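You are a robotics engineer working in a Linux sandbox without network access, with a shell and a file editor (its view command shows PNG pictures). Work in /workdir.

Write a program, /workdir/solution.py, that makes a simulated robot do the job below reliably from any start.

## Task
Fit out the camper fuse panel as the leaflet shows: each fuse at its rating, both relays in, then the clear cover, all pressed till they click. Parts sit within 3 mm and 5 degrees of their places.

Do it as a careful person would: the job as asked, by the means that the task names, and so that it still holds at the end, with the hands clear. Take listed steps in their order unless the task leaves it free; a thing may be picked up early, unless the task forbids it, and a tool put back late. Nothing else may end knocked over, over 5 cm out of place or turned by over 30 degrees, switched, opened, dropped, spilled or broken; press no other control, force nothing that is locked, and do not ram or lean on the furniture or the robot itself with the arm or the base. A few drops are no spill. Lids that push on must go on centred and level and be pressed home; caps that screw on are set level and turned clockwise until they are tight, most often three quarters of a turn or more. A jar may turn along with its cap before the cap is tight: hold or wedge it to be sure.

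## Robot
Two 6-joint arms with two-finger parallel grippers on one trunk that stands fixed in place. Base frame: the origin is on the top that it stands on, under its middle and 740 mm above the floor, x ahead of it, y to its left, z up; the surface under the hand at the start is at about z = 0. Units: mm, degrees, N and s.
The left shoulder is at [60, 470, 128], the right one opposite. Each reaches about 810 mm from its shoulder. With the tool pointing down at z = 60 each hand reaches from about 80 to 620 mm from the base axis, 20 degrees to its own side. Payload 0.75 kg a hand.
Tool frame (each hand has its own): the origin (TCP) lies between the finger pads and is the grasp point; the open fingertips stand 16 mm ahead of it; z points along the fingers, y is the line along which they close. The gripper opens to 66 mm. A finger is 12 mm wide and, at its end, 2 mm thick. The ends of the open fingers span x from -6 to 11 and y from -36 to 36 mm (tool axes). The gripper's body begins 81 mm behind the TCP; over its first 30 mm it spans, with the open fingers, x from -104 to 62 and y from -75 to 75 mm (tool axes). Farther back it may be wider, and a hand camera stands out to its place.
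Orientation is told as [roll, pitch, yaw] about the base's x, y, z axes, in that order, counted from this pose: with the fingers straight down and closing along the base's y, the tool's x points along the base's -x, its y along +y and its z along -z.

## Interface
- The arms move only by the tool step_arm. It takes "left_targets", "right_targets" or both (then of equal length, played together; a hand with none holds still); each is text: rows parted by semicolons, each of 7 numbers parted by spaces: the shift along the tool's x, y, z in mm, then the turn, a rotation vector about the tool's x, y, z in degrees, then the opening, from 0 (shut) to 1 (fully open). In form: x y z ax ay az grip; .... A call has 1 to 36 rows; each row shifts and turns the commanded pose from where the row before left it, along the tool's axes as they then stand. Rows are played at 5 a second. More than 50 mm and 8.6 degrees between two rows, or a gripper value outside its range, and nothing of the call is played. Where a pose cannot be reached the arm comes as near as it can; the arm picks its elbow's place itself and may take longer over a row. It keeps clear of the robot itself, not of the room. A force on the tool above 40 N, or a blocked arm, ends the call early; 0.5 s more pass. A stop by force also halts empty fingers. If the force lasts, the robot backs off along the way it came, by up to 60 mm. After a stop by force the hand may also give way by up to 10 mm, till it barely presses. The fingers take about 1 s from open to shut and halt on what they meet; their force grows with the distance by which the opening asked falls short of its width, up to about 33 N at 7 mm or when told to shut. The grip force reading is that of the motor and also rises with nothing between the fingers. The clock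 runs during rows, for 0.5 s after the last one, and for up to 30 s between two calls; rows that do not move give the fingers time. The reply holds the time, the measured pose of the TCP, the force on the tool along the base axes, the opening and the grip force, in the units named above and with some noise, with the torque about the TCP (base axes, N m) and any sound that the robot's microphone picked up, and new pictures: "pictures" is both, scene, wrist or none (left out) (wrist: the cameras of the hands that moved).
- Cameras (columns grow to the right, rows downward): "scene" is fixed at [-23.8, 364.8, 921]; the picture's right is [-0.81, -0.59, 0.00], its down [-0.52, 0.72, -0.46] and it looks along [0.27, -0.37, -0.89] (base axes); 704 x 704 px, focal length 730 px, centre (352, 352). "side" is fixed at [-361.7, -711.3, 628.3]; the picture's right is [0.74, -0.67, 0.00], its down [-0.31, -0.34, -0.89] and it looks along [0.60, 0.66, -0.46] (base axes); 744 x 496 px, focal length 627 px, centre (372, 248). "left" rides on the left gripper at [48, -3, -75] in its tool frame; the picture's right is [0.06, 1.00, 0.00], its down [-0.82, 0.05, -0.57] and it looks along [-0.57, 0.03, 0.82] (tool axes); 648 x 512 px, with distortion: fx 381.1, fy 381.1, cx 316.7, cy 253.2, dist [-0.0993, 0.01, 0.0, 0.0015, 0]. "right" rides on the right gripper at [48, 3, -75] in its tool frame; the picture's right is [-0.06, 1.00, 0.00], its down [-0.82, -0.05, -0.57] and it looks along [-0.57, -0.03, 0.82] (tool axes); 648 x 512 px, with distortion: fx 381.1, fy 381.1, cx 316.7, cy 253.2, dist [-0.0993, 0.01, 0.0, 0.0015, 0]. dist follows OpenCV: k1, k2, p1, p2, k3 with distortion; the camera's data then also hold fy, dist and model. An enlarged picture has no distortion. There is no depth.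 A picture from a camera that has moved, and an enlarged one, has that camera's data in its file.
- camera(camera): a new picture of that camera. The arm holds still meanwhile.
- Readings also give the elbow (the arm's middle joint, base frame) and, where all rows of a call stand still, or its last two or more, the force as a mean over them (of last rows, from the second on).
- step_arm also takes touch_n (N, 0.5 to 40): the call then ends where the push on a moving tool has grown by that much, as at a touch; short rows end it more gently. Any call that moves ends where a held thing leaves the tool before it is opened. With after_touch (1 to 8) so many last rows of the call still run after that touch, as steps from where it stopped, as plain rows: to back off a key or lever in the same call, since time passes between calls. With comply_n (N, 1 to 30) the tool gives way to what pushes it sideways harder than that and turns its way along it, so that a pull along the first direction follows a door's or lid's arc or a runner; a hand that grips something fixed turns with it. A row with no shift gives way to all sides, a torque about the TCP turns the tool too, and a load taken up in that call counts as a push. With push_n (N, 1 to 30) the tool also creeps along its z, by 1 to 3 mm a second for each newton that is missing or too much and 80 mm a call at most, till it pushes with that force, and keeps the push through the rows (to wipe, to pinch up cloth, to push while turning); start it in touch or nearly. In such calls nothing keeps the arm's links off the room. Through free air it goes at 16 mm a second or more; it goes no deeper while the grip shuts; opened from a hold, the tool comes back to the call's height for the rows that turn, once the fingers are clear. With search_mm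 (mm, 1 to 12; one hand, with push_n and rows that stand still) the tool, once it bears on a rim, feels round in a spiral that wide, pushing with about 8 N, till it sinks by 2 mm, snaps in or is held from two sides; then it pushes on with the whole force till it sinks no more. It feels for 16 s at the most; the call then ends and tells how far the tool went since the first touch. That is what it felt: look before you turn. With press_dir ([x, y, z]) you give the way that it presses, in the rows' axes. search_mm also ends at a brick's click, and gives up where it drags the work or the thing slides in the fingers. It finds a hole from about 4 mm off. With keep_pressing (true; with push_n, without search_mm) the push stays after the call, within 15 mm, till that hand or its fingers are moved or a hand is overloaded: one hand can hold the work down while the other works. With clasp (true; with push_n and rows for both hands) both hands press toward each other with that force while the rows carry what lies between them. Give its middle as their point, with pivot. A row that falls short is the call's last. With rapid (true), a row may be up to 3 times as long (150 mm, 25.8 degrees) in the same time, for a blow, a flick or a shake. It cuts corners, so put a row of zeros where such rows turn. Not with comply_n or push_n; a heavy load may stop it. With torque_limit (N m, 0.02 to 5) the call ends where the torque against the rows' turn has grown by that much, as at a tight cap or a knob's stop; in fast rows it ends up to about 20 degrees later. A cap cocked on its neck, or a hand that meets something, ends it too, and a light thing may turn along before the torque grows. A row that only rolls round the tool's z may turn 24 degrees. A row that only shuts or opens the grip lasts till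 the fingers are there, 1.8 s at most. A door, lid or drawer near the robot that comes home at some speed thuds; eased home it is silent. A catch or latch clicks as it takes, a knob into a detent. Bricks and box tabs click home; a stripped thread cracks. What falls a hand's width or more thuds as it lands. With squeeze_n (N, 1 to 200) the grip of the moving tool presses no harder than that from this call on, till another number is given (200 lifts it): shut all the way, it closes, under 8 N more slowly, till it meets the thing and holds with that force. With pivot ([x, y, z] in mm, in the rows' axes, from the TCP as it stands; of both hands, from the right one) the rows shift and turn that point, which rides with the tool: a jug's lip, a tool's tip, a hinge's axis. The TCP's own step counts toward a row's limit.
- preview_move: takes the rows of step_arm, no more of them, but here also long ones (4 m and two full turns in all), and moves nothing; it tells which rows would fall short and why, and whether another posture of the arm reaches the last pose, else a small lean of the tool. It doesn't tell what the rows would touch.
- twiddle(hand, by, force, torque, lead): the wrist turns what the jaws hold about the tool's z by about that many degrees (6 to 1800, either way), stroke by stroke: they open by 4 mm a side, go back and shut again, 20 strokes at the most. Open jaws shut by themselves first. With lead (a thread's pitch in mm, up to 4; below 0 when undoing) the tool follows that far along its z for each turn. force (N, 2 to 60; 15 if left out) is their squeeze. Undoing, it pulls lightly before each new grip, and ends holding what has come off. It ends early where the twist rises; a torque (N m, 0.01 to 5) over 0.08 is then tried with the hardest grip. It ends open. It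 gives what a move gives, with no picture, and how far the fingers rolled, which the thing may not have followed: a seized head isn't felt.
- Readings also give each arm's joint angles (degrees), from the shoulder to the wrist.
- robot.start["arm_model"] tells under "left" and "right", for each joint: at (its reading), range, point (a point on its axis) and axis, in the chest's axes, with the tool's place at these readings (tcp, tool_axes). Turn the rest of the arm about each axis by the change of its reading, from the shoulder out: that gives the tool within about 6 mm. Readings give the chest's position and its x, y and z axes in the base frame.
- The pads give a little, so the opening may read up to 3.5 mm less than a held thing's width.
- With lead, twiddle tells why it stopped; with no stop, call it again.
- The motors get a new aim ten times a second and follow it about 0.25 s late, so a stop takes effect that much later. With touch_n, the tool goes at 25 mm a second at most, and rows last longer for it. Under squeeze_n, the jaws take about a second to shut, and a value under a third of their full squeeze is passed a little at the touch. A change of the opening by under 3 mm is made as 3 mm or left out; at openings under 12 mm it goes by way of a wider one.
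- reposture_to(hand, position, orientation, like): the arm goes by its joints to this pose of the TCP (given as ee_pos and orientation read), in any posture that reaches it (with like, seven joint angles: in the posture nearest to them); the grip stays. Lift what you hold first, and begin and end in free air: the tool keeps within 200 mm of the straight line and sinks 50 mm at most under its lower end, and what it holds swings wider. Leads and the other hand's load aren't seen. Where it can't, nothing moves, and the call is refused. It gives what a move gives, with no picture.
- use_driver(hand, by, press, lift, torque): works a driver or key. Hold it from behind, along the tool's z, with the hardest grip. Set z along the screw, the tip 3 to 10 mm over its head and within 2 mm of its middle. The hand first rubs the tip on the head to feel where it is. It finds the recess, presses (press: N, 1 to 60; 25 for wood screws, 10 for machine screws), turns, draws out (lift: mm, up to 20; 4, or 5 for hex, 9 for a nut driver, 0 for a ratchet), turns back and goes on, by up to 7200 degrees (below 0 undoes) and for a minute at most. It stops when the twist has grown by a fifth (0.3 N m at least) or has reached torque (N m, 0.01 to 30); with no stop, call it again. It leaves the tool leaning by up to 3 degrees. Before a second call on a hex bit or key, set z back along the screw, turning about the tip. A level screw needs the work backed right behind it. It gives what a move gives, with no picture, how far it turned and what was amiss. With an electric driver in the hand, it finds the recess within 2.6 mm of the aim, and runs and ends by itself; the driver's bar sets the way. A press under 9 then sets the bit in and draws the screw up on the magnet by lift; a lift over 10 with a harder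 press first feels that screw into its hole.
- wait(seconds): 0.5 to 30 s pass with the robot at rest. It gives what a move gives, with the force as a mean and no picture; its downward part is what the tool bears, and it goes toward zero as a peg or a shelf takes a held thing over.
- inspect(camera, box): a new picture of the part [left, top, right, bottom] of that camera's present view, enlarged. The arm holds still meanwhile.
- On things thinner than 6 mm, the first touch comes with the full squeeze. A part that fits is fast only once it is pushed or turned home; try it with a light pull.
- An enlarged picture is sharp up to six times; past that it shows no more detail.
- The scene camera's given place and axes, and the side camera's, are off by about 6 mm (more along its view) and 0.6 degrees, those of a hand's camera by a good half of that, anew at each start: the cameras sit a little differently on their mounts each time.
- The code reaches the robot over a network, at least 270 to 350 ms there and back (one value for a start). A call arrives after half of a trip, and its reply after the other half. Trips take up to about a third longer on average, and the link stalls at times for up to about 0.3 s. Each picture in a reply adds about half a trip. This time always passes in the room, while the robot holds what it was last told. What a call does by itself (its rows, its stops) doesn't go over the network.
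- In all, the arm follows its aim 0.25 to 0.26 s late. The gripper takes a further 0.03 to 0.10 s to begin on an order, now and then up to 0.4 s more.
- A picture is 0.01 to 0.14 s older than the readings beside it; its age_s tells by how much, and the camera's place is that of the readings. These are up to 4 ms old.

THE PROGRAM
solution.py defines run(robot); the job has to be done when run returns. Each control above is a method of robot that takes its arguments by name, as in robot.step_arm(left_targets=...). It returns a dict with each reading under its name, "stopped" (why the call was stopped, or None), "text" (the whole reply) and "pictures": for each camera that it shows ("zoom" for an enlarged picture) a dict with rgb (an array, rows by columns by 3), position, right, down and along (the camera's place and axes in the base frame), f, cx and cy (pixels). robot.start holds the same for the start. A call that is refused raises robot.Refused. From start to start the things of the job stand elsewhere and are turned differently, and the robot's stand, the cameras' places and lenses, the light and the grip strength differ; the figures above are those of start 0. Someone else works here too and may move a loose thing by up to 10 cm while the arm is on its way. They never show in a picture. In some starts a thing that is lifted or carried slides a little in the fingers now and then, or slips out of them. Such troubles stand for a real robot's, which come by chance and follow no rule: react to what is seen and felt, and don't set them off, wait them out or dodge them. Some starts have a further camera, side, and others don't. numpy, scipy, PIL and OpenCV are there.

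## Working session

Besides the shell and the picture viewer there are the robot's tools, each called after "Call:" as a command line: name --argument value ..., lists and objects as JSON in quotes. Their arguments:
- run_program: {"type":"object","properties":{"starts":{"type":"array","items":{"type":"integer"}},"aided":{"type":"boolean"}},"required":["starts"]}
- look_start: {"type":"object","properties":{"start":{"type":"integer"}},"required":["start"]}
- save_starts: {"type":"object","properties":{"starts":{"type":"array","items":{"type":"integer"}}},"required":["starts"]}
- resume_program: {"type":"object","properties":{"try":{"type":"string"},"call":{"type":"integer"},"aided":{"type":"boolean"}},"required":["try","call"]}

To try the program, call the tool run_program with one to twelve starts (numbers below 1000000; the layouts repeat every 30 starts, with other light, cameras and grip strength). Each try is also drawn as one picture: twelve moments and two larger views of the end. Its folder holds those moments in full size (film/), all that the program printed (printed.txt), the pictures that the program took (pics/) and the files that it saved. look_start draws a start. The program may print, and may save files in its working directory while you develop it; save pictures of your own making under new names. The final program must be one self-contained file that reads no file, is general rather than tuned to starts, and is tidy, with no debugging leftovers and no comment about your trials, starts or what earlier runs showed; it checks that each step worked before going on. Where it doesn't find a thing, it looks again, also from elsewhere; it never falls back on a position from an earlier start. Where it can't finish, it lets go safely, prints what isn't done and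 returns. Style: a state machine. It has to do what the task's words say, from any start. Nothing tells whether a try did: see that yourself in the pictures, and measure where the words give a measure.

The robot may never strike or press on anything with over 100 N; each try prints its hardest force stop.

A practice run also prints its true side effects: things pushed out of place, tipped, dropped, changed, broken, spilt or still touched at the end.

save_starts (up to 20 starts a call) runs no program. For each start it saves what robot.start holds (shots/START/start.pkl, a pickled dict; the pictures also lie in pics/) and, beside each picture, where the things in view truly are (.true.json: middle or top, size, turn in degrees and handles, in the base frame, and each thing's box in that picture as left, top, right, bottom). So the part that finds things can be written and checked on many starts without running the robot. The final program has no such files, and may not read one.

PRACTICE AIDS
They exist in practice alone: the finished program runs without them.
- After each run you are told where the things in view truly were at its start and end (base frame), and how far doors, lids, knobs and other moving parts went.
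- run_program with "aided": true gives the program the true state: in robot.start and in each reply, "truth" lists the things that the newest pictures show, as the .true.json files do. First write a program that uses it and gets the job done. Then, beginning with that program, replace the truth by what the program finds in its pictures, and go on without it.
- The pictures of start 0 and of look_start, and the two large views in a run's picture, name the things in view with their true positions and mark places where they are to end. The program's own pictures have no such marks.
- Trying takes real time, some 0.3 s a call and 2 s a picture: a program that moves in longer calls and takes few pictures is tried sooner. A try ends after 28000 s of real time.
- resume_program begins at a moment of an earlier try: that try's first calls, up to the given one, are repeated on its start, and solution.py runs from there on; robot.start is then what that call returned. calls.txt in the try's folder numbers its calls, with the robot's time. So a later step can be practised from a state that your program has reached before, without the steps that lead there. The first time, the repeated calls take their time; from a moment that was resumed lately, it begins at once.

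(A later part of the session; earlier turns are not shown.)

```bash
cd /workdir && cat src/l_plan.py src/m_moves.py
```

```text
# ---------------------------------------------------------------------------
# Choosing an arm and a grip, and a place to set a part down if one grip can't do
# ---------------------------------------------------------------------------
STEEPEST = 56.0
STAND_OFF = 35.0
PROUD = 5.0
GOOD_ENOUGH = 4.0
TOPPLE = 12.0
TIPS = np.array([(x, 0, 16) for x in FINGER_SECTIONS[0][1:3]])
SLACK = 3.0  # allowed for a part that is set down a little off its place


class Grip:
    """`hold` is the part's pose in the tool's axes."""

    def __init__(self, hold, width, cost=0.0, spare=14):
        self.hold, self.width, self.cost = hold, width, cost
        self.opening = int(width + spare)

    def tool(self, pose):
        return pose @ inv(self.hold)


@functools.lru_cache(maxsize=None)
def grips_for(shape, up):
    """The grips on a shape that rests with `up`, in its own axes, pointing up."""
    up = np.array(up) / norm(up)
    lowest = (shape.points @ up).min()
    angles = (0, 10, 20) if shape is COVER else (0, 10, 20, 28, 35, 45, 55, 70, 90, 135, 145, 180)
    found = []
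    for axis, angle, flip in itertools.product((0, 1), {*angles, *(-a for a in angles)}, (1, -1)):
        closing = flip * np.eye(3)[axis]
        ahead = rot(angle * np.eye(3)[axis]) @ -UP
        width = shape.size[axis]
        if (width > FULL_OPENING - 10 or abs(closing @ up) > 0.5
                or -ahead @ up < np.cos(np.radians(STEEPEST))):
            continue
        turn = np.c_[np.cross(closing, ahead), closing, ahead]
        for along in (0, -30, 30) if shape is COVER else (0,):
            pad = np.array([0, along, shape.high[2] - {FUSE: 8, RELAY: 12, COVER: 13}[shape]])
            tool = frame(turn, pad) @ shift(*-PAD)
            raised = max(0.0, lowest + 0.8 - (apply(tool, TIPS) @ up).min())
            cost = abs(along) / 40 + (3 if width < 15 else 0) + (0.3 if axis else 0)
            tool = shift(*(raised * up)) @ tool
            cost += 1.5 * blindness(shape, inv(tool))
            found.append(Grip(inv(tool), width, cost))
            if -ahead @ up > 0.99:
                found.append(Grip(inv(tool), width, cost + 1, spare=7))
            if -ahead @ up > 0.99 and shape is RELAY:
                found += [Grip(inv(tool @ shift(z=-15)), width, cost + 2 + 1 / spare, spare)
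                          for spare in (7, 12)]
    return found


def lean_of(tool):
    return np.degrees(np.arccos(np.clip(-tool[2, 2], -1, 1)))


def awkwardness(arm, tool, slack=0):
    """How badly a tool pose suits an arm; infinite if it is out of reach, or within `slack` of it."""
    q = arm.joints_for(tool, margin=7 + slack, longest=592 - 2 * slack)
    if q is None or q[4] < 14 + slack:
        return np.inf
    return ramp(q[2], 50, 30) + ramp(q[4], 35, 14) + (lean_of(tool) / 40) ** 2


def strain(arm, tool, opening, blocks, slack):
    """The cost of working at a tool pose, with the ways to it from above and from behind."""
    if lean_of(tool) > STEEPEST + 1:
        return np.inf
    cost = awkwardness(arm, tool, slack)
    if cost < np.inf:
        cost = max(cost, awkwardness(arm, shift(z=STAND_OFF) @ tool, slack),
                   awkwardness(arm, tool @ shift(z=-STAND_OFF), slack))
    if cost < np.inf:
        room = min(blocks.room_for(tool @ shift(z=-back), hand_points(opening)) for back in (0, 12))
        cost += 0 if room > 0 else 3 - 2 * room if room > 0.7 * slack - 2.5 else np.inf
    return cost


class Plan:
    """Which arm takes a part how, and the pose to which it brings it."""

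    def __init__(self, cost=np.inf, arm=None, grip=None, target=None):
        self.cost, self.arm, self.grip, self.target = cost, arm, grip, target
        self.final = False


class Planner:
    def __init__(self, bench, arms, active, part):
        self.bench, self.arms, self.active, self.part = bench, arms, active, part
        self.shape = part.shape
        self.blocks = bench.blocks(without=part)
        self.goals = [shift(z=PROUD) @ bench.panel @ part.seat @ twin for twin in self.shape.twins]
        self.endings, self.standings = {}, {}

    def grips(self, pose):
        return grips_for(self.shape, tuple(pose[2, :3].round(1)))

    def strain(self, arm, grip, pose, slack=0):
        tool = grip.tool(pose)
        misses = sum(other is arm and alike(tool, missed, 15, 15) for other, missed in self.part.misses)
        return strain(arm, tool, grip.opening, self.blocks, slack) + 0.8 * misses ** 2

    def ending(self, arm, grip):
        if (arm, grip) not in self.endings:
            self.endings[arm, grip] = min(((self.strain(arm, grip, goal), goal) for goal in self.goals),
                                          key=lambda item: item[0])
        return self.endings[arm, grip]

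    def direct(self, pose, slack=0):
        """The best way from this pose into the panel with one grip."""
        best = Plan()
        for arm, grip in itertools.product(self.arms, self.grips(pose)):
            cost, goal = self.ending(arm, grip)
            cost += grip.cost + (0 if arm is self.active else 0.4)
            if cost < best.cost:
                cost += self.strain(arm, grip, pose, slack)
                if cost < best.cost:
                    best = Plan(cost, arm, grip, goal)
        best.final = True
        return best

    def stands(self):
        """Poses in which the part could stand upright, each with the cost of going on from it."""
        return [(rest, self.direct(rest, SLACK).cost)
                for station in itertools.islice(self.stations(), 12)
                for rest in station if rest[2, 2] > 0.9]

    def standing(self, arm, grip):
        """The cost of standing the part up with this grip, and of going on from there."""
        if (arm, grip) not in self.standings:
            self.standings[arm, grip] = min(
                [self.strain(arm, grip, shift(z=2) @ rest, 1) + onward
                 for rest, onward in self.stands if onward < np.inf], default=np.inf)
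        return self.standings[arm, grip]

    def prospect(self, pose):
        """The cost of going on from this pose: into the panel, or else by standing it up."""
        if any(alike(pose, other, 25, 20) for other in self.part.rests):
            return np.inf
        if self.shape is FUSE and pose[2, 2] > 0.9:
            return TOPPLE
        cost = self.direct(pose, SLACK).cost
        if cost == np.inf and self.shape is RELAY and abs(pose[2, 2]) < 0.5:
            cost = 3 + min([self.strain(arm, grip, pose, SLACK) + self.standing(arm, grip)
                            for arm in self.arms for grip in self.grips(pose)
                            if grip.hold[2, 2] < -0.5 and self.standing(arm, grip) < np.inf],
                           default=np.inf)
        return cost

    def stations(self):
        """For each of some bare places, nearest first, the poses in which the part could rest."""
        shape, here = self.shape, self.shape.centre(self.part.pose)
        turns = [(0, 0, 0), (90, 0, 0), (-90, 0, 0), (0, 90, 0), (0, -90, 0)]
        rests = [frame(turn) for turn in turns[:{COVER: 1, FUSE: 3, RELAY: 5}[shape]]]
        ring = np.array([turn_z(yaw)[:, 0] * r for yaw in range(0, 360, 30) for r in (0, 32)])
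        places = [np.array([x, y, 0.0]) for x in range(140, 480, 40) for y in range(-480, 340, 40)]
        for place in sorted(places, key=lambda place: norm(place - here)):
            if self.bench.is_bare(place + ring) and self.blocks.gaps(place + ring + 15 * UP).min() > 12:
                poses = [shape.placed(flat(0, 0, yaw) @ rest, place)
                         for rest in rests for yaw in range(0, 360, 30)]
                yield [shift(z=-apply(pose, shape.all_points)[:, 2].min()) @ pose for pose in poses]

    def by_station(self, picks, best, worst=np.inf):
        """Improves on a plan by setting the part down on the way, with one of these picks.

        A rest from which there is no way on counts as `worst`.
        """
        for tried, station in enumerate(self.stations()):
            if not picks or tried > 40 or (tried > 6 and best.cost < picks[0][0] + GOOD_ENOUGH + 1):
                break
            for rest in station:
                usable = [pick for pick in picks if lean_of(pick[2].tool(rest)) < STEEPEST]
                onward = 1.5 + min(self.prospect(rest), worst) if usable else np.inf
                for cost, arm, grip in usable:
                    if cost + onward < best.cost:
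                        fall = max(0.0, 0.5 - apply(grip.tool(rest), TIPS)[:, 2].min())
                        cost += onward + fall / 2 + self.strain(arm, grip, shift(z=2 + fall) @ rest)
                        if cost < best.cost:
                            best = Plan(cost, arm, grip, shift(z=fall) @ rest)
        return best if best.cost < np.inf else None

    def plan(self):
        pose = self.part.pose
        best = self.direct(pose)
        if best.cost < GOOD_ENOUGH:
            return best
        self.part.rests.append(pose)
        picks = [(self.strain(arm, grip, pose) + grip.cost, arm, grip)
                 for arm in self.arms for grip in self.grips(pose)]
        picks.sort(key=lambda pick: pick[0])
        return self.by_station([pick for pick in picks if pick[0] < np.inf], best)

# ---------------------------------------------------------------------------
# Getting about
# ---------------------------------------------------------------------------
RELUCTANCE = [0.1, 2.0, 0.1, 0.5, 0.1, 0.1]  # to use a joint for fine moves
# Ways round obstacles: how far the hand rises, and how far it draws back to its shoulder.
DETOURS = [(0, 0), (30, 0), (65, 0), (65, 60), (120, 0), (120, 90), (190, 60), (150, 180), (230, 180)]


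def joint_path(arm, stops, pace):
    """Joint readings, one for each row, that ease from each stop to the next."""
    path = []
    for a, b in zip(stops, stops[1:]):
        way = twist(inv(arm.linkage.pose(a)) @ arm.linkage.pose(b))
        rows = max(abs(b - a).max() / 4.5, norm(way[:3]) / 4.5, norm(way[3:]) / 24) / pace
        count = int(rows + 1.5 * min(rows, 1)) + 1
        path += [a + (b - a) * (1 - np.cos(np.pi * i / count)) / 2 for i in range(1, count + 1)]
    return path


def path_room(arm, path, blocks, points):
    """The least room to spare along a path; less is asked for near its ends."""
    poses = [arm.true_pose(q) for q in path]
    room = []
    for q, pose in zip(path, poses):
        elbow, wrist = arm.linkage.chain(q)[1][2:4]
        forearm = np.linspace(elbow, wrist, 6)
        room.append(min(blocks.room_for(pose, points), blocks.gaps(forearm).min() - 35))
    places = np.array([pose[:3, 3] for pose in poses])
    wanted = np.min([np.full(len(path), 15.0)] + [
        room[end] - 1 + 0.25 * norm(places - places[end], axis=1) for end in (0, -1)], axis=0)
    return (room - wanted).min()


def travel(arm, target, blocks, load=None):
    """Takes the hand, and the points of its load, to a pose by a way that is clear."""
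    points = hand_points(int(max(arm.width, arm.opening)))
    if load is not None:
        points = np.vstack([points, np.c_[load, np.zeros(len(load))]])
    first, last = arm.q, arm.joints_for(target, strict=False)
    best = (-np.inf, None)
    for rise, back in DETOURS:
        stops = [first]
        for pose in (arm.pose, target) if rise else ():
            inward = (arm.linkage.shoulder - pose[:3, 3]) * [1, 1, 0]
            via = shift(*(inward / norm(inward) * min(back, norm(inward) - 200) + rise * UP)) @ pose
            stops.append(arm.joints_for(via, strict=False, longest=592))
        if any(q[4] < 5 for q in stops[1:]):
            continue
        path = joint_path(arm, stops + [last], 1.0 if load is None else 0.75)
        room = path_room(arm, [first] + path, blocks, points)
        if room > best[0]:
            best = (room, path)
        if room >= 0:
            break
    if arm.follow(best[1], hold=2)["stopped"] or arm.settle(target, 12) > 20:
        raise Halted


def aimed(arm, point, distance, yaw, tilt):
    """The tool pose from which the hand's camera sees a point clear of the fingers."""
    tool = tool_pose((0, 0, 0), yaw, tilt)
    camera = tool @ arm.camera
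    ray = camera[:3, :3] @ (0, -0.36, 1)
    return shift(*(point - camera[:3, 3] - ray / norm(ray) * distance)) @ tool


def nearest_pose(arms, active, poses_for, blocks, opening, room):
    """Of some tool poses, the arm and pose that are easiest to get to; None if there are none."""
    best = (np.inf, None)
    for arm in arms:
        for tool in poses_for(arm):
            cost = awkwardness(arm, tool)
            if cost < best[0]:
                cost += abs(arm.joints_for(tool) - arm.q).max() / 150 if arm is active else 1.5
                if cost < best[0] and blocks.room_for(tool, hand_points(opening)) > room:
                    best = (cost, (arm, tool))
    return best[1]


class Descent:
    """Brings a point of the tool straight down onto its place.

    The joints stick and slip, so the command is only ever shifted by what is still missing.
    """

    def __init__(self, arm, target, point):
        self.arm, self.target, self.point = arm, target, point

    @property
    def offset(self):
        return apply(self.arm.pose, self.point) - apply(self.target, self.point)

    @property
    def height(self):
        return self.offset[2]

    def nudge(self, way, turn):
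        """Shifts the command so as to move the point this way and turn the tool by this much."""
        arm = self.arm
        tool, places, axes = arm.linkage.chain(arm.q)
        levers = np.cross(axes, apply(tool, self.point) - places)
        motion = np.vstack([np.radians(levers.T), 0.5 * axes.T, np.diag(RELUCTANCE)])
        turns = np.linalg.lstsq(motion, np.r_[way, 0.5 * turn, np.zeros(6)], rcond=None)[0]
        if arm.send([arm.linkage.pose(arm.angles(arm.command) + turns)], 1)["stopped"]:
            raise Halted

    def touch(self, lowest=0.6):
        """Lowers the point till it is at this height over its place, or something stops it."""
        arm = self.arm
        for height in (22, 12) if self.height < 22 else (12,):
            if arm.move(shift(z=height) @ self.target, 5)["stopped"]:
                raise Halted
        unloaded, unspent = arm.force[2], 0.0
        for _ in range(16):
            before = self.offset
            if before[2] < lowest or unspent > 7 or (unspent > 2 and arm.force[2] > max(unloaded, 2) + 8):
                break
            step = 2.5 if before[2] > 6 else 1.5
            self.nudge(np.r_[-0.7 * before[:2], -step], 0.3 * rotvec(self.target @ inv(arm.pose)))
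            sunk = before[2] - self.height
            unspent = max(0.0, unspent + step - 2 * sunk)
```

```bash
cd /workdir && cat src/n_job.py
```

```text
# ---------------------------------------------------------------------------
# The job, as a state machine: each state is a method that names the next one
# ---------------------------------------------------------------------------
# Overview poses: x, the distance out to the arm's side, and tilt.
SURVEY_POSES = {"left": [(325, 170, 12), (240, 170, 0), (200, 170, -20)],
                "right": [(325, 420, 12), (240, 420, 0), (200, 420, -20),
                          (200, 130, -20), (240, 130, 0), (325, 130, 12)]}
# Views of the panel, as for the left arm: yaw, tilt, where along the panel, distance.
PANEL_VIEWS = [(0, 20, 20, 230), (60, -15, 60, 220), (-70, 25, 30, 200), (-90, 0, 50, 230)]
UNMISTAKABLE = 11  # more slots than match when the row is taken for its shifted self
AIMS = [(0, 0), (0, 0), (2.3, 0), (-2.3, 0), (0, 2.3), (0, -2.3)]
PRESSES = [(14, 0), (20, 0), (23, 0), (25, 3), (26, -3), (27, 5), (28, -5), (29, 7), (30, -7), (31, 7), (32, -7), (33, 0), (34, 0)]
MOST_VISITS = {"survey": 5, "calibrate": 3, "locate": 14, "plan": 14, "insert": 7, "press": 9}


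class Dropped(Exception):
    """The part is no longer in the hand."""


class Job:
    def __init__(self, robot):
        self.robot = robot
        self.arms = [Arm(robot, side) for side in ("left", "right")]
        self.bench = Bench(self.arms)
        self.arm = None
        self.part = self.bench.parts[0]
        self.plan_made = self.grip = self.panel_here = None
        self.views = []
        self.calibrated = self.stale = False
        self.clicks_before = 0
        self.visits = collections.Counter()

    def run(self, state="start"):
        while state != "done":
            self.visits[state] += 1
            if self.visits[state] > MOST_VISITS.get(state, 20) and state != "finish":
                state = "finish"
            state = self.step(state)
        for part in self.bench.parts:
            if not part.fitted:
                print("Not done:", part.name)

    def step(self, state):
        try:
            return getattr(self, state)()
        except (Halted, Dropped, self.robot.Refused):
            return "done" if state == "finish" else "recover"

    # --- shared moves ------------------------------------------------------
    def go(self, target):
        """Moves the working arm, and makes sure that what it carries is still there."""
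        held = self.part if self.grip else None
        load = apply(self.grip.hold, held.shape.hull) if held else None
        travel(self.arm, target, self.bench.blocks(without=held), load)
        self.check_grip()

    def slide(self, target, step=8.0):
        if self.arm.move(target, step)["stopped"]:
            raise Halted
        self.check_grip()

    def withdraw(self, target):
        """Goes from a touch back into free air."""
        if self.arm.move(target, 6, learn=False)["stopped"]:
            raise Halted
        self.arm.anchor()
        self.arm.settle(target, 12)
        self.check_grip()

    def check_grip(self):
        if self.grip and self.arm.width < self.grip.width - 6:
            raise Dropped

    def park(self):
        self.go(tool_pose((300, self.arm.linkage.shoulder[1], 280), 0))

    def use(self, arm):
        if self.arm not in (None, arm):
            self.park()
        self.arm = arm

    def go_to_view(self, point, distance, yaws=range(0, 360, 30)):
        """Brings a hand's camera to look at a point; tells whether one could."""
        def poses(arm):
            return [aimed(arm, point, distance + more, yaw, tilt)
                    for yaw in yaws for tilt in (0, 15, -15, 30) for more in (0, -25)]
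        found = nearest_pose(self.arms, self.arm, poses, self.bench.blocks(), 66, 12)
        if found:
            self.use(found[0])
            self.arm.opening = FULL_OPENING
            self.go(found[1])
        return found is not None

    def sight_panel(self, view, guess, reach, least):
        """Notes how this hand's camera sees the panel; gives its pose if `least` slots show."""
        track = track_panel(view, guess, reach, (8, 8, 8, 30, 30, 30))
        if track is None or len(track[1]) < least:
            return None
        view.arm.sightings.append(sighting(view, track[0], track[2]))
        return track[0]

    def look_at(self, pose):
        """A close picture of the part, which is believed to have this pose."""
        shape = self.part.shape
        return self.arm.look() if shape is COVER else self.arm.look(shape.centre(pose), 35)

    def measure_hold(self):
        """Sees how the part sits between the fingers."""
        arm, part = self.arm, self.part
        view = self.look_at(arm.pose @ self.grip.hold)
        hold = find_held(view, part.colour, part.shape, self.grip.hold)
        if hold is not None:
            self.grip = Grip(hold, self.grip.width, spare=9)
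        return hold is not None

    def can_place(self, pose):
        planner = Planner(self.bench, self.arms, self.arm, self.part)
        return planner.strain(self.arm, self.grip, shift(z=4) @ pose, -SLACK) < np.inf

    def clicks(self):
        return sum(arm.clicks for arm in self.arms)

    def let_go(self):
        arm = self.arm
        arm.push(2)
        self.part.pose = arm.pose @ self.grip.hold
        opening, self.grip = self.grip.opening, None
        arm.grip(opening, 3)
        self.withdraw(arm.pose @ shift(z=-STAND_OFF))

    # --- states ------------------------------------------------------------
    def start(self):
        for self.arm in reversed(self.arms):
            self.slide(shift(x=-25, z=max(0, 270 - self.arm.pose[2, 3])) @ self.arm.pose, 25)
            if self.arm is not self.arms[0]:
                self.park()
        return "survey"

    def survey(self):
        """Takes pictures that together show the whole bench."""
        self.views = []
        for arm in sorted(self.arms, key=lambda arm: arm is not self.arm):
            self.use(arm)
            arm.opening = FULL_OPENING
            outward = np.sign(arm.linkage.shoulder[1])
            sway = 25 * (self.visits["survey"] % 3 - 1)
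            for x, y, tilt in SURVEY_POSES[arm.side]:
                self.go(tool_pose((x, outward * y + sway, 315), 0, tilt))
                self.views.append(arm.look())
        return "read" if self.calibrated else "calibrate"

    def calibrate(self):
        """Finds the panel, and learns from views of it what each arm's readings are off by."""
        bench = self.bench
        for arm in self.arms:
            own = [view for view in self.views if view.arm is arm]
            arm.bench_colour, arm.sightings = bench_colour(own), []
            arm.find_fingers(own)
        for view in self.views:
            view.arm.place_view(view)
        tracks = (self.sight_panel(view, guess, 25, least) for least in (UNMISTAKABLE, 6)
                  for view in reversed(self.views) for guess in panel_guesses(view, 1))
        seen = next((pose for pose in tracks if pose is not None), None)
        if seen is None:
            return "survey"
        bench.panel = calibrate(self.arms, flat(*seen[:2, 3], yaw_of(seen)))
        bench.find_leaflet([view.arm.place_view(view) for view in self.views])
        for arm in sorted(self.arms, key=lambda arm: arm is not self.arm):
            self.use(arm)
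            outward = np.sign(arm.linkage.shoulder[1])
            for yaw, tilt, along, distance in PANEL_VIEWS:
                poses = [aimed(arm, apply(bench.panel, (0, outward * (along + more), DECK_Z)),
                               distance, outward * yaw, tilt) for more in (0, 40, 80, 120)]
                poses = [pose for pose in poses if awkwardness(arm, pose) < np.inf
                         and bench.blocks().room_for(pose, hand_points(66)) > 25]
                if not poses:
                    continue
                self.go(poses[0])
                self.views.append(arm.look())
                reach, least = (30, 6) if arm.sightings else (50, UNMISTAKABLE)
                if self.sight_panel(self.views[-1], bench.panel, reach, least) is not None:
                    bench.panel = calibrate(self.arms, bench.panel)
        for arm in self.arms:
            arm.sightings = []
        for view in self.views:
            self.sight_panel(view.arm.place_view(view), bench.panel, 14, 6)
        bench.panel = calibrate(self.arms, bench.panel)
        self.calibrated = all(len(arm.sightings) >= 2 for arm in self.arms)
        return "read" if self.calibrated else "survey"

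    def read(self):
        self.bench.read([view.arm.place_view(view) for view in self.views])
        self.views, self.stale = [], False
        return "locate"

    def locate(self):
        """Looks closely at the part that is next."""
        part, shape = self.part, self.part.shape
        if part.pose is None:
            return "survey"
        centre, quality = shape.centre(part.pose), 0.0
        if shape is COVER:
            if self.go_to_view(centre, 290, [yaw_of(part.pose) + turn for turn in
                                             (0, 180, 25, -25, 155, 205)]):
                view = self.bench.hide_pale(self.arm.look())
                pose, quality = find_cover(view, level(shape, part.pose), 35)
        elif self.go_to_view(centre, 170):
            view = self.bench.hide_fitted(self.arm.look(centre, 48))
            pose, quality = find_part(view, part.colour, shape, centre, 28, self.bench.support)
        if quality > (0.55 if self.visits["survey"] < 2 else 0.45):
            part.pose, part.rough = pose, False
            in_socket = self.bench.in_socket(part, pose) and self.visits["press"] % 6 != 3
            return "press" if in_socket else "plan"
        if self.stale or not part.other_places:
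            return "survey"
        part.pose, part.rough = shape.placed(np.eye(4), part.other_places.pop(0)), True
        return "locate"

    def plan(self):
        self.plan_made = Planner(self.bench, self.arms, self.arm, self.part).plan()
        return "pick" if self.plan_made else "survey" if self.visits["survey"] < 2 else "finish"

    def pick(self):
        part, shape, grip = self.part, self.part.shape, self.plan_made.grip
        self.use(self.plan_made.arm)
        arm = self.arm
        arm.opening, self.stale = grip.opening, True
        part.misses.append((arm, grip.tool(part.pose)))
        self.go(grip.tool(part.pose) @ shift(z=-STAND_OFF))
        if shape is not COVER:
            pose = find_again(self.look_at(part.pose), part.colour, shape, part.pose)
        elif self.bench.in_socket(part, part.pose):
            pose = part.pose
        else:
            pose = find_again(self.bench.hide_pale(arm.look()), part.colour, shape, part.pose)
        if pose is None:
            return "locate"
        expected, part.pose = part.pose, pose
        if not alike(pose, expected, 12, 8):
            return "plan"
        tool = grip.tool(pose)
        self.slide(tool @ shift(z=-22))
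        self.slide(tool, 4)
        if arm.settle(tool) < 4:
            hold = inv(arm.pose) @ pose
            arm.grip(0, 6, squeeze_n=28 if shape is COVER else 200)
            if abs(arm.width - grip.width + 1) < 4:
                self.grip = Grip(centred(shape, hold), grip.width, spare=9)
                if self.measure_hold():
                    part.misses.pop()
                    self.withdraw(shift(z=STAND_OFF) @ arm.pose)
                    return "carry"
        self.grip = None
        arm.grip(grip.opening, 3)
        self.slide(arm.pose @ shift(z=-STAND_OFF))
        return "locate"

    def carry(self):
        """Brings the part over its place, and sees whether it has slid on the way."""
        plan = self.plan_made
        self.measure_hold()
        if self.can_place(plan.target):
            self.go(shift(z=30) @ self.grip.tool(plan.target))
            self.measure_hold()
        if not self.can_place(plan.target):
            return "put_aside"
        return "insert" if plan.final else "set_down"

    def put_aside(self):
        """Plans to set the part down wherever the present grip allows."""
        self.part.pose = self.arm.pose @ self.grip.hold
        planner = Planner(self.bench, self.arms, self.arm, self.part)
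        self.plan_made = planner.by_station([(0.0, self.arm, self.grip)], Plan(), 2 * TOPPLE)
        if self.plan_made is None:
            return "insert"
        self.go(shift(z=30) @ self.grip.tool(self.plan_made.target))
        self.measure_hold()
        return "set_down"

    def set_down(self):
        part, rest = self.part, self.plan_made.target
        foot = apply(inv(rest), part.shape.centre(rest) * [1, 1, 0])
        descent = Descent(self.arm, self.grip.tool(rest), apply(self.grip.hold, foot))
        descent.touch()
        self.arm.push(7)
        self.let_go()
        part.pose, part.other_places = rest, []
        return "locate"

    def insert(self):
        """Feels the part into its socket, far enough for it to stand by itself."""
        arm, part, shape = self.arm, self.part, self.part.shape
        view = arm.look().without(arm.pose @ self.grip.hold, shape.all_points)
        track = track_panel(view, self.bench.panel, 5, (1, 1, 1, 3, 3, 3))
        seat = self.bench.seat_for(part, arm.pose @ self.grip.hold, track and track[0])
        self.clicks_before = self.clicks()
        first_hold = self.grip.hold
        for _ in AIMS:
            entry = seat @ shift(*AIMS[self.visits["aim"] % len(AIMS)], shape.travel)
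            self.visits["aim"] += 1
            tip = apply(self.grip.hold, (0, 0, -shape.pin_length))
            descent = Descent(arm, self.grip.tool(entry), tip)
            descent.touch(1.5)
            arm.seek(3, 10)
            self.check_grip()
            self.measure_hold()
            error = twist(inv(seat) @ arm.pose @ self.grip.hold)
            print("     SEEK", error, "tip", apply(arm.pose @ self.grip.hold, (0, 0, -shape.pin_length)) - seat[:3, 3])
            if self.bench.in_socket(part, arm.pose @ self.grip.hold):
                self.let_go()
                return "press"
            self.withdraw(shift(z=24) @ descent.target)
            if not (self.can_place(seat) and alike(self.grip.hold, first_hold, 7, 45)):
                break
        return "put_aside"

    def press(self):
        """Presses the part home with the tips of the shut fingers."""
        part, shape = self.part, self.part.shape
        seat = self.bench.panel @ part.seat
        along = (0, 70, -70)[(self.visits["press"] - 1) % 3] if shape is COVER else 0
        poses = [tool_pose(apply(seat, (0, along, shape.high[2] + 30)), yaw_of(seat) + yaw, tilt)
                 for yaw in (90, -90) for tilt in (0, 10, -10, 20, -20)]
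        poses = [pose @ shift(*-fingertip(pose)) for pose in poses]
        found = nearest_pose(self.arms, self.arm, lambda arm: poses, self.bench.blocks(without=part), 0, 0)
        if found is None:
            return "finish"
        arm, above = found
        self.use(arm)
        arm.opening = 0
        self.go(above)
        arm.grip(0, 2)
        proud = np.clip(part.pose[2, 3] - seat[2, 3], 1, shape.travel)
        descent = Descent(arm, shift(z=proud - 30) @ above, fingertip(above))
        descent.touch()
        middle = descent.offset
        for force, sway in PRESSES:
            clicked = self.clicks() > self.clicks_before
            aside = 3 * (middle - descent.offset) * [1, 1, 0] + seat[:3, 1] * sway * (not clicked)
            stopped = arm.push(22 if clicked else force, descent.point, aside)["stopped"]
            if stopped or clicked or descent.height + proud < -4:
                break
        height, clicked = descent.height + proud, self.clicks() > self.clicks_before
        print("     PRESS height", height, "clicks", self.clicks() - self.clicks_before)
        arm.push(0)
        self.withdraw(above)
        if abs(height) < (2 if clicked else 0.8):
            part.pose, part.fitted = seat, True
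            return "next_part"
        if height < -4:
            return "survey"
        part.pose = shift(z=height) @ seat
        return "press" if self.visits["press"] % 3 else "plan" if shape is COVER else "locate"

    def next_part(self):
        self.visits.clear()
        self.part = next((part for part in self.bench.parts if not part.fitted), None)
        return "locate" if self.part else "finish"

    def recover(self):
        """After a stop or a drop: up and away, then on from what is seen."""
        arm = self.arm
        if self.grip and arm.width < self.grip.width - 6:
            self.grip = None
        arm.move(shift(z=45) @ arm.pose)
        return "carry" if self.grip else "survey"

    def finish(self):
        if self.grip and self.put_aside() == "set_down":
            self.set_down()
        self.arm.opening = FULL_OPENING
        self.park()
        return "done"


def run(robot):
    Job(robot).run()
```

```bash
cd /workdir && python sm.py 041 | cut -c1-900
```

```text
== 041_start13
30 A fuse t=0: STA0 SUR3 CAL22 LOC39 q.88 l0>0/0.0 PIC41 INS51 seek(0.9,0.0,z4.4) PRE65 snap h-0.6/F26
50 A fuse t=180: LOC82 q.89 l10>10/0.1 PIC84 INS95 seek(0.3,0.3,z6.8) PRE108 snap h-1.2/F26
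20 A fuse t=245: LOC125 q.90 l-10>-10/0.2 PIC127 INS138 seek(-0.2,-0.6,z6.6) PRE151 snap h-0.1/F28
60 A fuse t=324: LOC169 q.78 l20>20/0.6 PIC171 INS185 seek(0.8,0.1,z7.1) PRE197 snap h-1.4/F26
40 A fuse t=405: LOC212 q.90 l28>28/1.1 PIC214 INS227 seek(1.2,-0.8,z6.2) PRE242 snap h0.2/F25
first relay t=498: LOC262 q.93 r45>-45/2.5 PIC264 INS279 seek(0.5,-0.4,z7.5) PRE295 snap h-0.4/F27
second relay t=589: LOC312 q.76 r-35>55/2.7 PIC314 INS328 seek(1.5,0.8,z6.4) PRE342 snap h-0.6/F26
cover t=680: LOC358 q.91 r0>0/0.0 PIC360 q.98 slip(0d,3mm) INS374 snap seek(0.6,1.9,z-0.1) PRE386 h-0.1/F22
 t=762: FIN397
== 041_start15
30 A fuse t=0: STA0 SUR3 CAL22 LOC37 q.82 l0>0/0.0 PIC39 INS49 seek(-0.1,-0.4,z3.8) PRE63 snap h-0.2/F25
50 A fuse t=178: LOC77 q.90 l0>0/0.0 PIC79 INS94 seek(0.1,-0.7,z4.1) PRE106 snap h-0.3/F25
20 A fuse t=269: LOC120 q.93 l0>0/0.0 PIC122 INS136 t/o seek(-0.6,0.1,z3.8) short PRE152 snap h-0.6/F26
60 A fuse t=370: LOC167 q.54 SUR169 LOC188 q.76 l-10>-10/0.1 PIC191 INS204 seek(-0.2,0.2,z4.9) PRE214 short snap h-0.2/F25
40 A fuse t=502: LOC231 q.91 l20>20/0.5 PIC233 INS244 seek(-0.3,-0.6,z5.0) PRE256 snap h-1.4/F26
first relay t=593: LOC274 q.78 r45>-45/2.9 PIC276 LOC287 q.76 r45>-45/3.3 PIC289 INS302 t/o seek(0.3,-0.5,z3.2) PRE320 snap h0.1/F25
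second relay t=731: LOC334 q.75 r0>0/4.2S PIC336 short SET349 LOC361 q.84 r55>-35/2.7 PIC363 slip(9d,4mm) slip(5d,2mm) slip(4d,3mm) INS375 seek(0.9,-0.1,z2.6) PRE387 snap h1.0/F25
cover t=885: LOC403 q.65 r0>0/0.0 PIC405 q.88 INS419 t/o seek(-0.6,-0.7,z1.2) PRE431 snap h0.1/F23
 t=980: FIN448
== 041_start17
30 A fuse t=0: STA0 SUR3 CAL22 LOC39 q.76 l0>0/0.0 PIC41 INS56 t/o seek(1.5,0.7,z5.2) PRE71 snap h-0.1/F25
50 A fuse t=210: LOC88 q.90 l0>0/0.0 PIC90 INS104 t/o seek(1.3,0.4,z4.1) PRE119 snap h-0.4/F25
20 A fuse t=306: LOC133 q.90 l0>0/0.0 PIC135 INS148 t/o seek(0.5,-1.6,z4.8) PRE162 snap h0.5/F26
60 A fuse t=400: LOC179 q.65 l-10>-10/0.1 PIC181 INS193 seek(0.6,-1.3,z6.3) PRE203 short snap h-0.4/F25
40 A fuse t=470: LOC219 q.84 l20>20/0.5 PIC221 INS233 seek(0.9,-0.2,z5.3) PRE247 STOP h2.8/F29 PRE264 snap h-0.5/F26
first relay t=585: LOC282 q.76 r0>0/4.6S PIC284 SET298 LOC311 q.83 r-35>55/2.7 PIC313 INS328 t/o seek(0.7,2.4,z5.0) PRE344 short snap h0.2/F25
second relay t=753: LOC362 q.85 r0>0/4.0S PIC364 SET377 LOC388 q.79 r45>-45/2.5 PIC390 INS405 seek(1.2,0.1,z6.9) PRE417 snap h0.8/F25
cover t=887: LOC434 q.91 r-10>-10/0.2 PIC436 q.99 INS449 snap seek(2.1,-2.0,z-0.2) PRE462 h0.1/F22
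 t=979: FIN474
== 041_start18
30 A fuse t=0: STA0 SUR3 CAL22 LOC39 q.77 l-10>-10/0.1 PIC41 slip(1d,3mm) INS55 seek(0.4,0.1,z4.3) PRE66 snap h1.2/F26
50 A fuse t=196: LOC83 q.84 l20>20/0.5 PIC85 INS98 seek(-0.5,0.1,z7.9) PRE109 snap h-0.1/F25
20 A fuse t=270: LOC124 q.93 l28>28/1.0 PIC126 slip(1d,3mm) INS142 slip(12d,3mm) seek(0.1,3.1,z7.2) PRE155 snap h-0.1/F25
60 A fuse t=377: LOC175 q.82 l35>35/1.5 PIC178 slip(5d,1mm) INS192 slip(17d,2mm) seek(0.6,-7.2,z5.9) PUT199 SET201 LOC214 q.62 l0>0/4.1S PIC216 slip(2d,3mm) SET230 LOC242 q.69 l45>-45/2.5 PIC244 INS259 seek(0.5,1.5,z8.0) PRE271 snap h-0.0/F25
40 A fuse t=635: LOC289 q.92 r20>20/0.6 PIC291 INS304 seek(-0.9,-1.9,z6.3) PRE317 snap h0.5/F25
first relay t=723: LOC336 q.70 r0>0/4.2S PIC338 !again LOC341 q.00 SUR343 LOC362 q.97 r45>-45/4.4S PIC364 SET381 LOC392 q.76 r0>0/0.0 PIC394 INS408 seek(-0.9,-1.2,z6.0) PRE422 snap h0.3/F27
second relay t=951: LOC441 q.68 r0>0/4.2S PIC443 SET454 LOC465 q.84 r55>-35/2.7 PIC467 LOC476 q.70 r-35>55/2.7 PIC479 PUT495 SET498 LOC511 q.70 r55>-35/2.7 PIC513 INS528 seek(-0.7,-1.1,z5.9) PRE541 snap h0.5/F27
cover t=1222: LOC558 q.95 r0>0/0.0 PIC560 q.98 INS576 snap seek(-0.7,0.1,z-0.3) PRE588 h0.3/F22
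 t=1319: FIN603
== 041_start19
30 A fuse t=0: STA0 SUR3 CAL22 LOC39 q.69 l0>0/0.0 PIC41 INS51 seek(1.6,0.1,z6.3) PRE63 snap h0.9/F25
50 A fuse t=171: LOC78 q.88 l0>0/0.0 PIC80 INS90 t/o slip(4d,2mm) seek(1.1,0.1,z4.1) short PRE110 snap h0.5/F25
20 A fuse t=263: LOC129 q.89 l10>10/0.1 PIC131 INS144 t/o seek(1.3,-0.3,z5.0) short PRE162 snap h0.0/F23
60 A fuse t=356: LOC177 q.82 l-10>-10/0.3 PIC179 INS192 t/o seek(0.5,-0.7,z4.8) PRE205 short snap h1.5/F23
40 A fuse t=449: LOC222 q.93 l20>20/0.7 PIC224 INS238 t/o seek(1.2,-1.2,z4.9) short PRE258 snap h-0.4/F25
first relay t=551: LOC272 q.74 r45>-45/4.4S PIC274 SET290 LOC303 q.80 r0>0/0.0 PIC305 INS318 seek(0.9,0.9,z6.5) PRE330 snap h-0.4/F25
second relay t=696: LOC345 q.76 r0>0/4.0S PIC347 SET360 LOC370 q.82 r45>-45/2.5 PIC372 INS386 t/o seek(1.2,0.3,z5.5) PRE402 snap h0.9/F25
cover t=836: LOC418 q.92 r0>0/0.0 PIC420 q.98 INS432 seek(0.5,2.2,z1.2) PRE443 snap h-0.3/F22
 t=913: FIN458
== 041_start20
30 A fuse t=0: STA0 SUR3 CAL22 LOC40 q.73 l0>0/0.0 PIC42 INS54 snap seek(0.3,0.0,z1.3) PRE66 h0.3/F22
50 A fuse t=190: LOC78 q.91 l0>0/0.0 PIC80 INS94 seek(0.1,0.1,z5.2) PRE107 snap h-0.6/F25
20 A fuse t=285: LOC122 q.83 l0>0/0.0 PIC124 INS135 seek(0.4,0.4,z5.6) PRE147 snap h-0.6/F25
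60 A fuse t=365: LOC165 q.75 l10>10/0.1 PIC167 INS180 t/o seek(-0.4,-0.3,z4.7) PRE197 short snap h-1.5/F26
40 A fuse t=468: LOC217 q.90 l-10>-10/0.5 PIC219 INS233 slip(5d,1mm) seek(0.2,0.7,z5.5) PRE250 short snap h-0.4/F26
first relay t=565: LOC272 q.74 r0>0/4.2S PIC275 SET289 LOC301 q.79 r-35>55/2.7 PIC303 INS318 slip(13d,4mm) seek(-0.2,-3.8,z7.9) PUT329 SET332 LOC349 q.68 r-35>55/2.7 PIC351 INS363 t/o seek(0.4,2.2,z5.7) PRE380 short snap h-0.2/F27
second relay t=847: LOC401 q.80 r45>-45/2.5 PIC403 INS419 t/o seek(-0.1,0.0,z4.9) PRE435 snap h0.4/F25
cover t=958: LOC450 q.92 r-10>-10/0.1 PIC452 q.77 r-10>-10/0.1 PIC455 q.99 INS467 snap slip(3d,7mm) seek(-1.2,0.5,z6.0) POP PUT477 short slip(0d,7mm) SET480 short LOC489 short q.77 r-10>-10/0.1 PIC492 q.77 r0>0/5.9 PIC494 q.78 r10>10/0.4 PIC497 q.75 slip(6d,15mm) slip(0d,4mm) INS510 seek(-1.3,-0.1,z5.3) t/o seek(-4.4,-0.5,z7.7) short STOP seek(0.0,-8.5,z2.5) short PRE546 LOST <<EXC Halted ['press:2089', 'go:1812', 'travel:1692'] [395.73   2.03 105.64] 0.0>> REC547 SUR548 short LOC568 q.65 SUR570 short LOC590 q.64 FIN592 <<Not done: cover>>
== 041_start21
30 A fuse t=0: STA0 SUR3 CAL22 LOC39 q.89 l0>0/0.0 PIC41 INS56 t/o seek(0.9,0.6,z5.1) PRE75 snap h0.6/F25
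50 A fuse t=216: LOC90 q.91 l-10>-10/0.1 PIC92 INS105 seek(0.9,-0.8,z6.8) short PRE116 snap h0.4/F26
20 A fuse t=291: LOC134 short q.90 l-10>-10/0.4 PIC137 INS152 slip(5d,1mm) seek(0.6,-0.7,z5.8) PRE168 snap h0.5/F26
60 A fuse t=392: LOC184 q.76 l20>20/0.8 PIC186 INS199 slip(5d,1mm) seek(0.8,0.6,z7.1) PRE210 snap h-0.5/F25
40 A fuse t=472: LOC226 q.88 r20>20/1.0 PIC228 LOC238 q.86 r20>20/1.4 PIC240 INS253 seek(0.4,-1.4,z7.0) PRE266 snap h-0.6/F25
first relay t=577: LOC281 q.85 r45>-45/2.7 PIC283 INS296 seek(0.9,0.3,z6.9) PRE310 snap h-0.5/F25
second relay t=668: LOC327 q.70 r45>-45/4.0S PIC329 SET341 LOC353 q.77 r0>0/0.0 PIC355 INS369 seek(1.4,1.1,z4.4) PRE382 snap h-0.3/F25
cover t=811: LOC402 q.72 r0>0/0.0 PIC404 q.80 slip(1d,4mm) INS418 snap seek(0.6,1.0,z0.1) PRE431 h-0.3/F22
 t=885: FIN443
== 041_start22
30 A fuse t=0: STA0 SUR3 CAL22 LOC39 q.64 l0>0/0.0 PIC41 INS53 t/o seek(0.5,-0.4,z5.7) short PRE73 snap h-0.1/F26
50 A fuse t=195: LOC88 q.87 l0>0/0.1 PIC90 INS104 seek(-0.8,-0.4,z4.6) short PRE117 short snap h-1.0/F25
20 A fuse t=281: LOC134 q.79 l-10>-10/0.1 PIC136 slip(1d,3mm) INS151 seek(-0.9,0.1,z5.5) PRE163 snap h0.0/F25
60 A fuse t=372: LOC179 q.69 l20>20/0.5 PIC181 INS195 seek(-0.4,-1.1,z5.8) PRE207 snap h-1.5/F25
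40 A fuse t=454: LOC222 q.89 r10>10/0.5 PIC224 LOC234 q.91 r10>10/0.9 PIC236 INS249 seek(-1.5,-1.0,z5.8) PRE262 snap h-0.7/F26
first relay t=552: LOC277 q.98 r0>0/0.0 PIC279 INS290 seek(-0.1,-1.1,z6.6) PRE303 snap h1.0/F26
second relay t=626: LOC319 q.71 r45>45/7.3S PIC321 SET337 LOC350 q.76 r55>-35/2.7 PIC352 slip(9d,3mm) slip(4d,2mm) slip(4d,3mm) INS366 seek(0.1,-0.1,z5.4) PRE378 snap h0.1/F25
cover t=807: LOC396 q.85 r0>0/0.0 PIC398 q.97 INS411 snap seek(0.2,0.1,z-0.5) PRE421 h0.1/F22
 t=875: FIN432
```

```bash
cd /workdir && cat dev.py | head -140; cat sm.py
```

```text
# ======== development only ========
import pickle,os,sys,types,time,glob,json
np.set_printoptions(suppress=True,precision=2,linewidth=200)
_m=types.ModuleType('sol'); sys.modules['sol']=_m
for _n,_c in list(globals().items()):
    if isinstance(_c,type) and _n in('View','Arm','Linkage','Bench','Part','Grip','Plan','Job','Blocks','Descent','Shape'): _c.__module__='sol'; setattr(_m,_n,_c)
SHAPES=dict(FUSE=FUSE,RELAY=RELAY,COVER=COVER,FUSE_HOLDER=FUSE_HOLDER,RELAY_HOLDER=RELAY_HOLDER)
class Spy:
    def __init__(s,r,n=0): s.r,s.n,s.start,s.Refused,s.t,s.truth=r,n,r.start,r.Refused,0,{}
    def __getattr__(s,k):
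        f=getattr(s.r,k)
        def g(**kw):
            s.n+=1
            try: x=f(**kw)
            except s.Refused as e: print('   !!REFUSED',k,e); raise
            s.t=x.get('t',s.t)
            for t in x.get('truth',[]) or []: s.truth.setdefault(t['name'],[]).append((s.n,t))
            ex=[l for l in x['text'].split('\n') if l and not l.startswith(('t:','left_','right_','left j','right j','chest','pict','stops so far')) ]
            if ex and k in('step_arm','reposture_to'): print('   !!',s.n,k[:4],[e.replace('the commanded pose is now the measured one','').replace('since the first touch','')[:100] for e in ex])
            return x
        return g
class Pk(pickle.Pickler):
    def persistent_id(s,o):
        if isinstance(o,Spy): return 'robot'
        if isinstance(o,Shape): return [k for k,v in SHAPES.items() if v is o][0]
    def reducer_override(s,o):
        if isinstance(o,View):
            d=dict(o.__dict__); d['rgb']=cv2.imencode('.png',o.rgb.astype(np.uint8))[1]; d['grey']=None; d['hidden']=np.packbits(o.hidden)
            return _mkview,(),d,None,None,_setview
        return NotImplemented
def _mkview(): return View.__new__(View)
def _setview(v,d):
    v.__dict__.update(d); v.rgb=cv2.imdecode(d['rgb'],1).astype(np.float32); v.grey=v.rgb.mean(2); v.hidden=np.unpackbits(d['hidden'])[:v.grey.size].reshape(v.grey.shape)
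for _f in(_mkview,_setview): _f.__module__='sol'; setattr(_m,_f.__name__,_f)
def save(o,f):
    with open(f,'wb') as h: Pk(h).dump(o)
def load(f,robot=None):
    class U(pickle.Unpickler):
        def persistent_load(s,k): return robot if k=='robot' else SHAPES[k]
    return U(open(f,'rb')).load()
def light(a):
    b=copy.copy(a); b.optics=None; b.sightings=[]; b.reply={k:v for k,v in a.reply.items() if k not in('pictures','truth')}; return b
SPY=None
def watch(name,fmt):
    f=globals()[name]
    def g(*a,**k):
        r=f(*a,**k); print('    ',name,fmt(r,*a,**k)); return r
    globals()[name]=g
def install(robot):
    global SPY
    SPY=robot; os.makedirs('st',exist_ok=True)
    import builtins; _lf=open('log.txt','w')
    def _pr(*a,**k):
        builtins.print(*a,file=_lf,flush=True)
        if a and str(a[0]).startswith('Not done'): builtins.print(*a)
    globals()['print']=_pr
    step=Job.step
    def mystep(s,state):
        for a in s.arms: a.reply={k:v for k,v in a.reply.items() if k not in('pictures','truth')}
        save((s,state),f'st/{SPY.n:04d}_{state}.pkl')
        print(f'[{SPY.n}] t={SPY.t:.0f} {state} {s.part.name if s.part else ""} {s.arm.side if s.arm else ""}',flush=True)
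        t0=time.process_time()
        try: r=getattr(s,state)()
        except (Halted,Dropped,s.robot.Refused) as e:
            import traceback; print('   EXC',type(e).__name__,[f'{x.name}:{x.lineno}' for x in traceback.extract_tb(e.__traceback__)][1:],s.arm.pose[:3,3],s.arm.width)
            class J: 
                robot=s.robot
            def boom(): raise e
            setattr(s,state,boom)
            try: r=step(s,state)
            finally: delattr(s,state)
        if state=='plan' and s.plan_made:
            p=s.plan_made; sg=lambda T:int(round(lean_of(T)*np.sign(-T[2,0]+1e-6)))
            print('     plan',p.arm.side,sg(p.grip.tool(s.part.pose)),'>',sg(p.grip.tool(p.target)),'open',p.grip.opening,'cost %.1f'%p.cost,'final' if p.final else ('station',p.target[:3,3],p.target[2,:3]),'cpu %.1f'%(time.process_time()-t0))
        if state=='calibrate' and s.bench.panel is not None:
            print('     panel',twist(s.bench.panel))
            for a in s.arms: print('     ',a.side,len(a.sightings),a.offsets,a.mount,a.mount_prior[1][3]<1,'resid',np.array([twist(inv(s.bench.panel)@a.true_pose(q)@a.camera@seen) for q,seen,w in a.sightings]).std(0))
        if state=='read':
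            b=s.bench; print('     leaflet',None if b.leaflet is None else twist(b.leaflet@shift(96.5))[2:5],'holders',[twist(p)[2:5] for _,p in b.holders],[(p.colour,None if p.pose is None else p.pose[:2,3].round(),len(p.other_places)) for p in b.parts if not p.fitted])
        return r
    Job.step=mystep
    look=Arm.look
    def mylook(s,*a,**k):
        v=look(s,*a,**k); v.n=SPY.n; w=copy.copy(v); w.arm=light(s); save(w,f'st/v{SPY.n:04d}.pkl'); return v
    Arm.look=mylook
    watch('find_part',lambda r,v,*a:f'v{v.n} q={r[1]:.2f} {a[1].centre(r[0])} up {r[0][2,:3]} moved {a[1].centre(r[0])-a[2]}')
    watch('find_cover',lambda r,v,g,*a:f'v{v.n} q={r[1]:.2f} {twist(r[0])} moved {twist(inv(g)@r[0])}')
    watch('find_again',lambda r,v,c,sh,p:f'v{SPY.n} q={LASTQ[0]:.2f} fill={LASTQ[1]:.2f} '+('None' if r is None else str(twist(inv(p)@r))))
    watch('find_held',lambda r,v,c,sh,p:f'v{SPY.n} q={LASTQ[0]:.2f} w={v.width} '+('None' if r is None else str(twist(inv(p)@r))))
    tp=track_panel
    def mytp(v,g,reach,sigma):
        r=tp(v,g,reach,sigma)
        if reach<10: print('     panel here',f'v{v.n}',None if r is None else (len(r[1]),twist(inv(g)@r[0])))
        return r
    globals()['track_panel']=mytp
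    touch,push=Descent.touch,Arm.push
    def mytouch(s,*a):
        n=SPY.n; LASTQ[2]=s; touch(s,*a); print('     touch',SPY.n-n,s.offset,'F',s.arm.force,'rot',rotvec(s.arm.pose@inv(s.target)))
    def mypush(s,f,*a):
        r=push(s,f,*a); tool,places,axes=s.linkage.chain(s.q)
        print(f'       {"F" if f>7 else "f"}{f} {LASTQ[2].offset} {s.force} lead',s.angles(s.command)-s.q,'rot',rotvec(s.pose@inv(LASTQ[2].target))); return r
    Descent.touch,Arm.push=mytouch,mypush
    settle=Arm.settle
    def mysettle(s,t,*a):
        n=SPY.n; d=s.pose[:3,3]-t[:3,3]; r=settle(s,t,*a)
        if not a or SPY.n>n: print('     settle' if not a else '     SHORT',d,s.pose[:3,3]-t[:3,3],'F',s.force)
        return r
    Arm.settle=mysettle
    ag=Arm.grip
    def mygrip(s,o,*a,**k):
        r=ag(s,o,*a,**k)
        if k: print('     grip',s.width,s.reply[s.side+'_grasp_force'])
        return r
    Arm.grip=mygrip
LASTQ=[0,0,None]
_fp,_mt=Finder.fit,Finder.match
def _myfit(*a,**k):
    r=_fp(*a,**k); LASTQ[0]=r[1]; return r
def _mymatch(*a,**k):
    r=_mt(*a,**k); LASTQ[1]=r[1]; return r
Finder.fit,Finder.match=_myfit,_mymatch
def resume(robot,run,n,state=None):
    f=sorted(glob.glob(f'/workdir/runs/{run}/st/{n:04d}_{state or "*"}.pkl'),key=os.path.getmtime)[0]
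    spy=Spy(robot,n); install(spy); job,state=load(f,spy)
    for a in job.arms: a.__dict__.setdefault('clicks',0); a.__dict__.setdefault('adrift',False)
    for p in job.bench.parts: p.__dict__.setdefault('rests',[]); p.__dict__.setdefault('misses',[])
    job.__dict__.setdefault('clicks_before',0)
    return job,state
def run(robot):
    spy=Spy(robot); install(spy); Job(spy).run()
import sys,re,os
import glob
for r in [os.path.basename(x) for a in sys.argv[1:] for x in sorted(glob.glob('runs/'+a+('' if '_' in a else '_*')))]:
    print('==',r); out=[]; line=''; F='F0'
    for l in open(f'runs/{r}/log.txt' if os.path.exists(f'runs/{r}/log.txt') else f'runs/{r}/printed.txt'):
        l=l.rstrip()
        m=re.match(r'\[(\d+)\] t=(\d+) (\w+) (.*?) ?(left|right)?$',l)
        if m:
            if m[3]=='next_part': out.append(line); line=''; continue
            if not line: line=f'{m[4]} t={m[2]}:'
            if m[3] not in('plan','carry','read'): line+=f' {m[3][:3].upper()}{m[1]}'
        elif 'find_part' in l or 'find_cover' in l: line+=' q'+re.search(r'q=(\S+)',l)[1][1:]
        elif 'find_again' in l and 'None' in l: line+=' !again'
        elif 'find_held' in l:
            v=re.search(r'\[(.*)\]',l)
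            if not v: line+=' !held'
            else:
                v=[float(x) for x in v[1].split()]; a=max(map(abs,v[:3])); b=max(map(abs,v[3:]))
                if a>4 or b>2.5: line+=f' slip({a:.0f}d,{b:.0f}mm)'
        elif l.strip().startswith('plan '): w=l.split(); line+=f' {w[1][0]}{w[2]}>{w[4]}/{w[8]}'+('' if 'final' in l else 'S')
        elif 'SHORT' in l: line+=' short'
        elif '####' in l: line+=' '+l.strip()
        elif 'SEEK' in l: v=[float(x) for x in re.findall(r'-?\d+\.\d*',l)]; line+=f' seek({v[6]:.1f},{v[7]:.1f},z{v[5]:.1f})'
        elif 'PRESS' in l: w=l.split(); line+=f' h{float(w[2]):.1f}/{F}'; F='F0'
        elif re.match(r'\s+F\d',l): F=max(F,l.split()[0],key=lambda x:int(x[1:]))
        elif 'EXC' in l or 'REFUSED' in l or 'Not done' in l or 'Error' in l: line+=' <<'+l.strip()[:90]+'>>'
        elif '!!' in l:
            for k,t in(('snap','snap'),('pop','POP'),('thud','THUD'),('passed its limit','STOP'),('blocked','BLOCK'),('left the','LOST'),('repo','repo'),('as much as','t/o')):
                if k in l.replace('stopped','') : line+=' '+t
    out.append(line); print('\n'.join(out))
```

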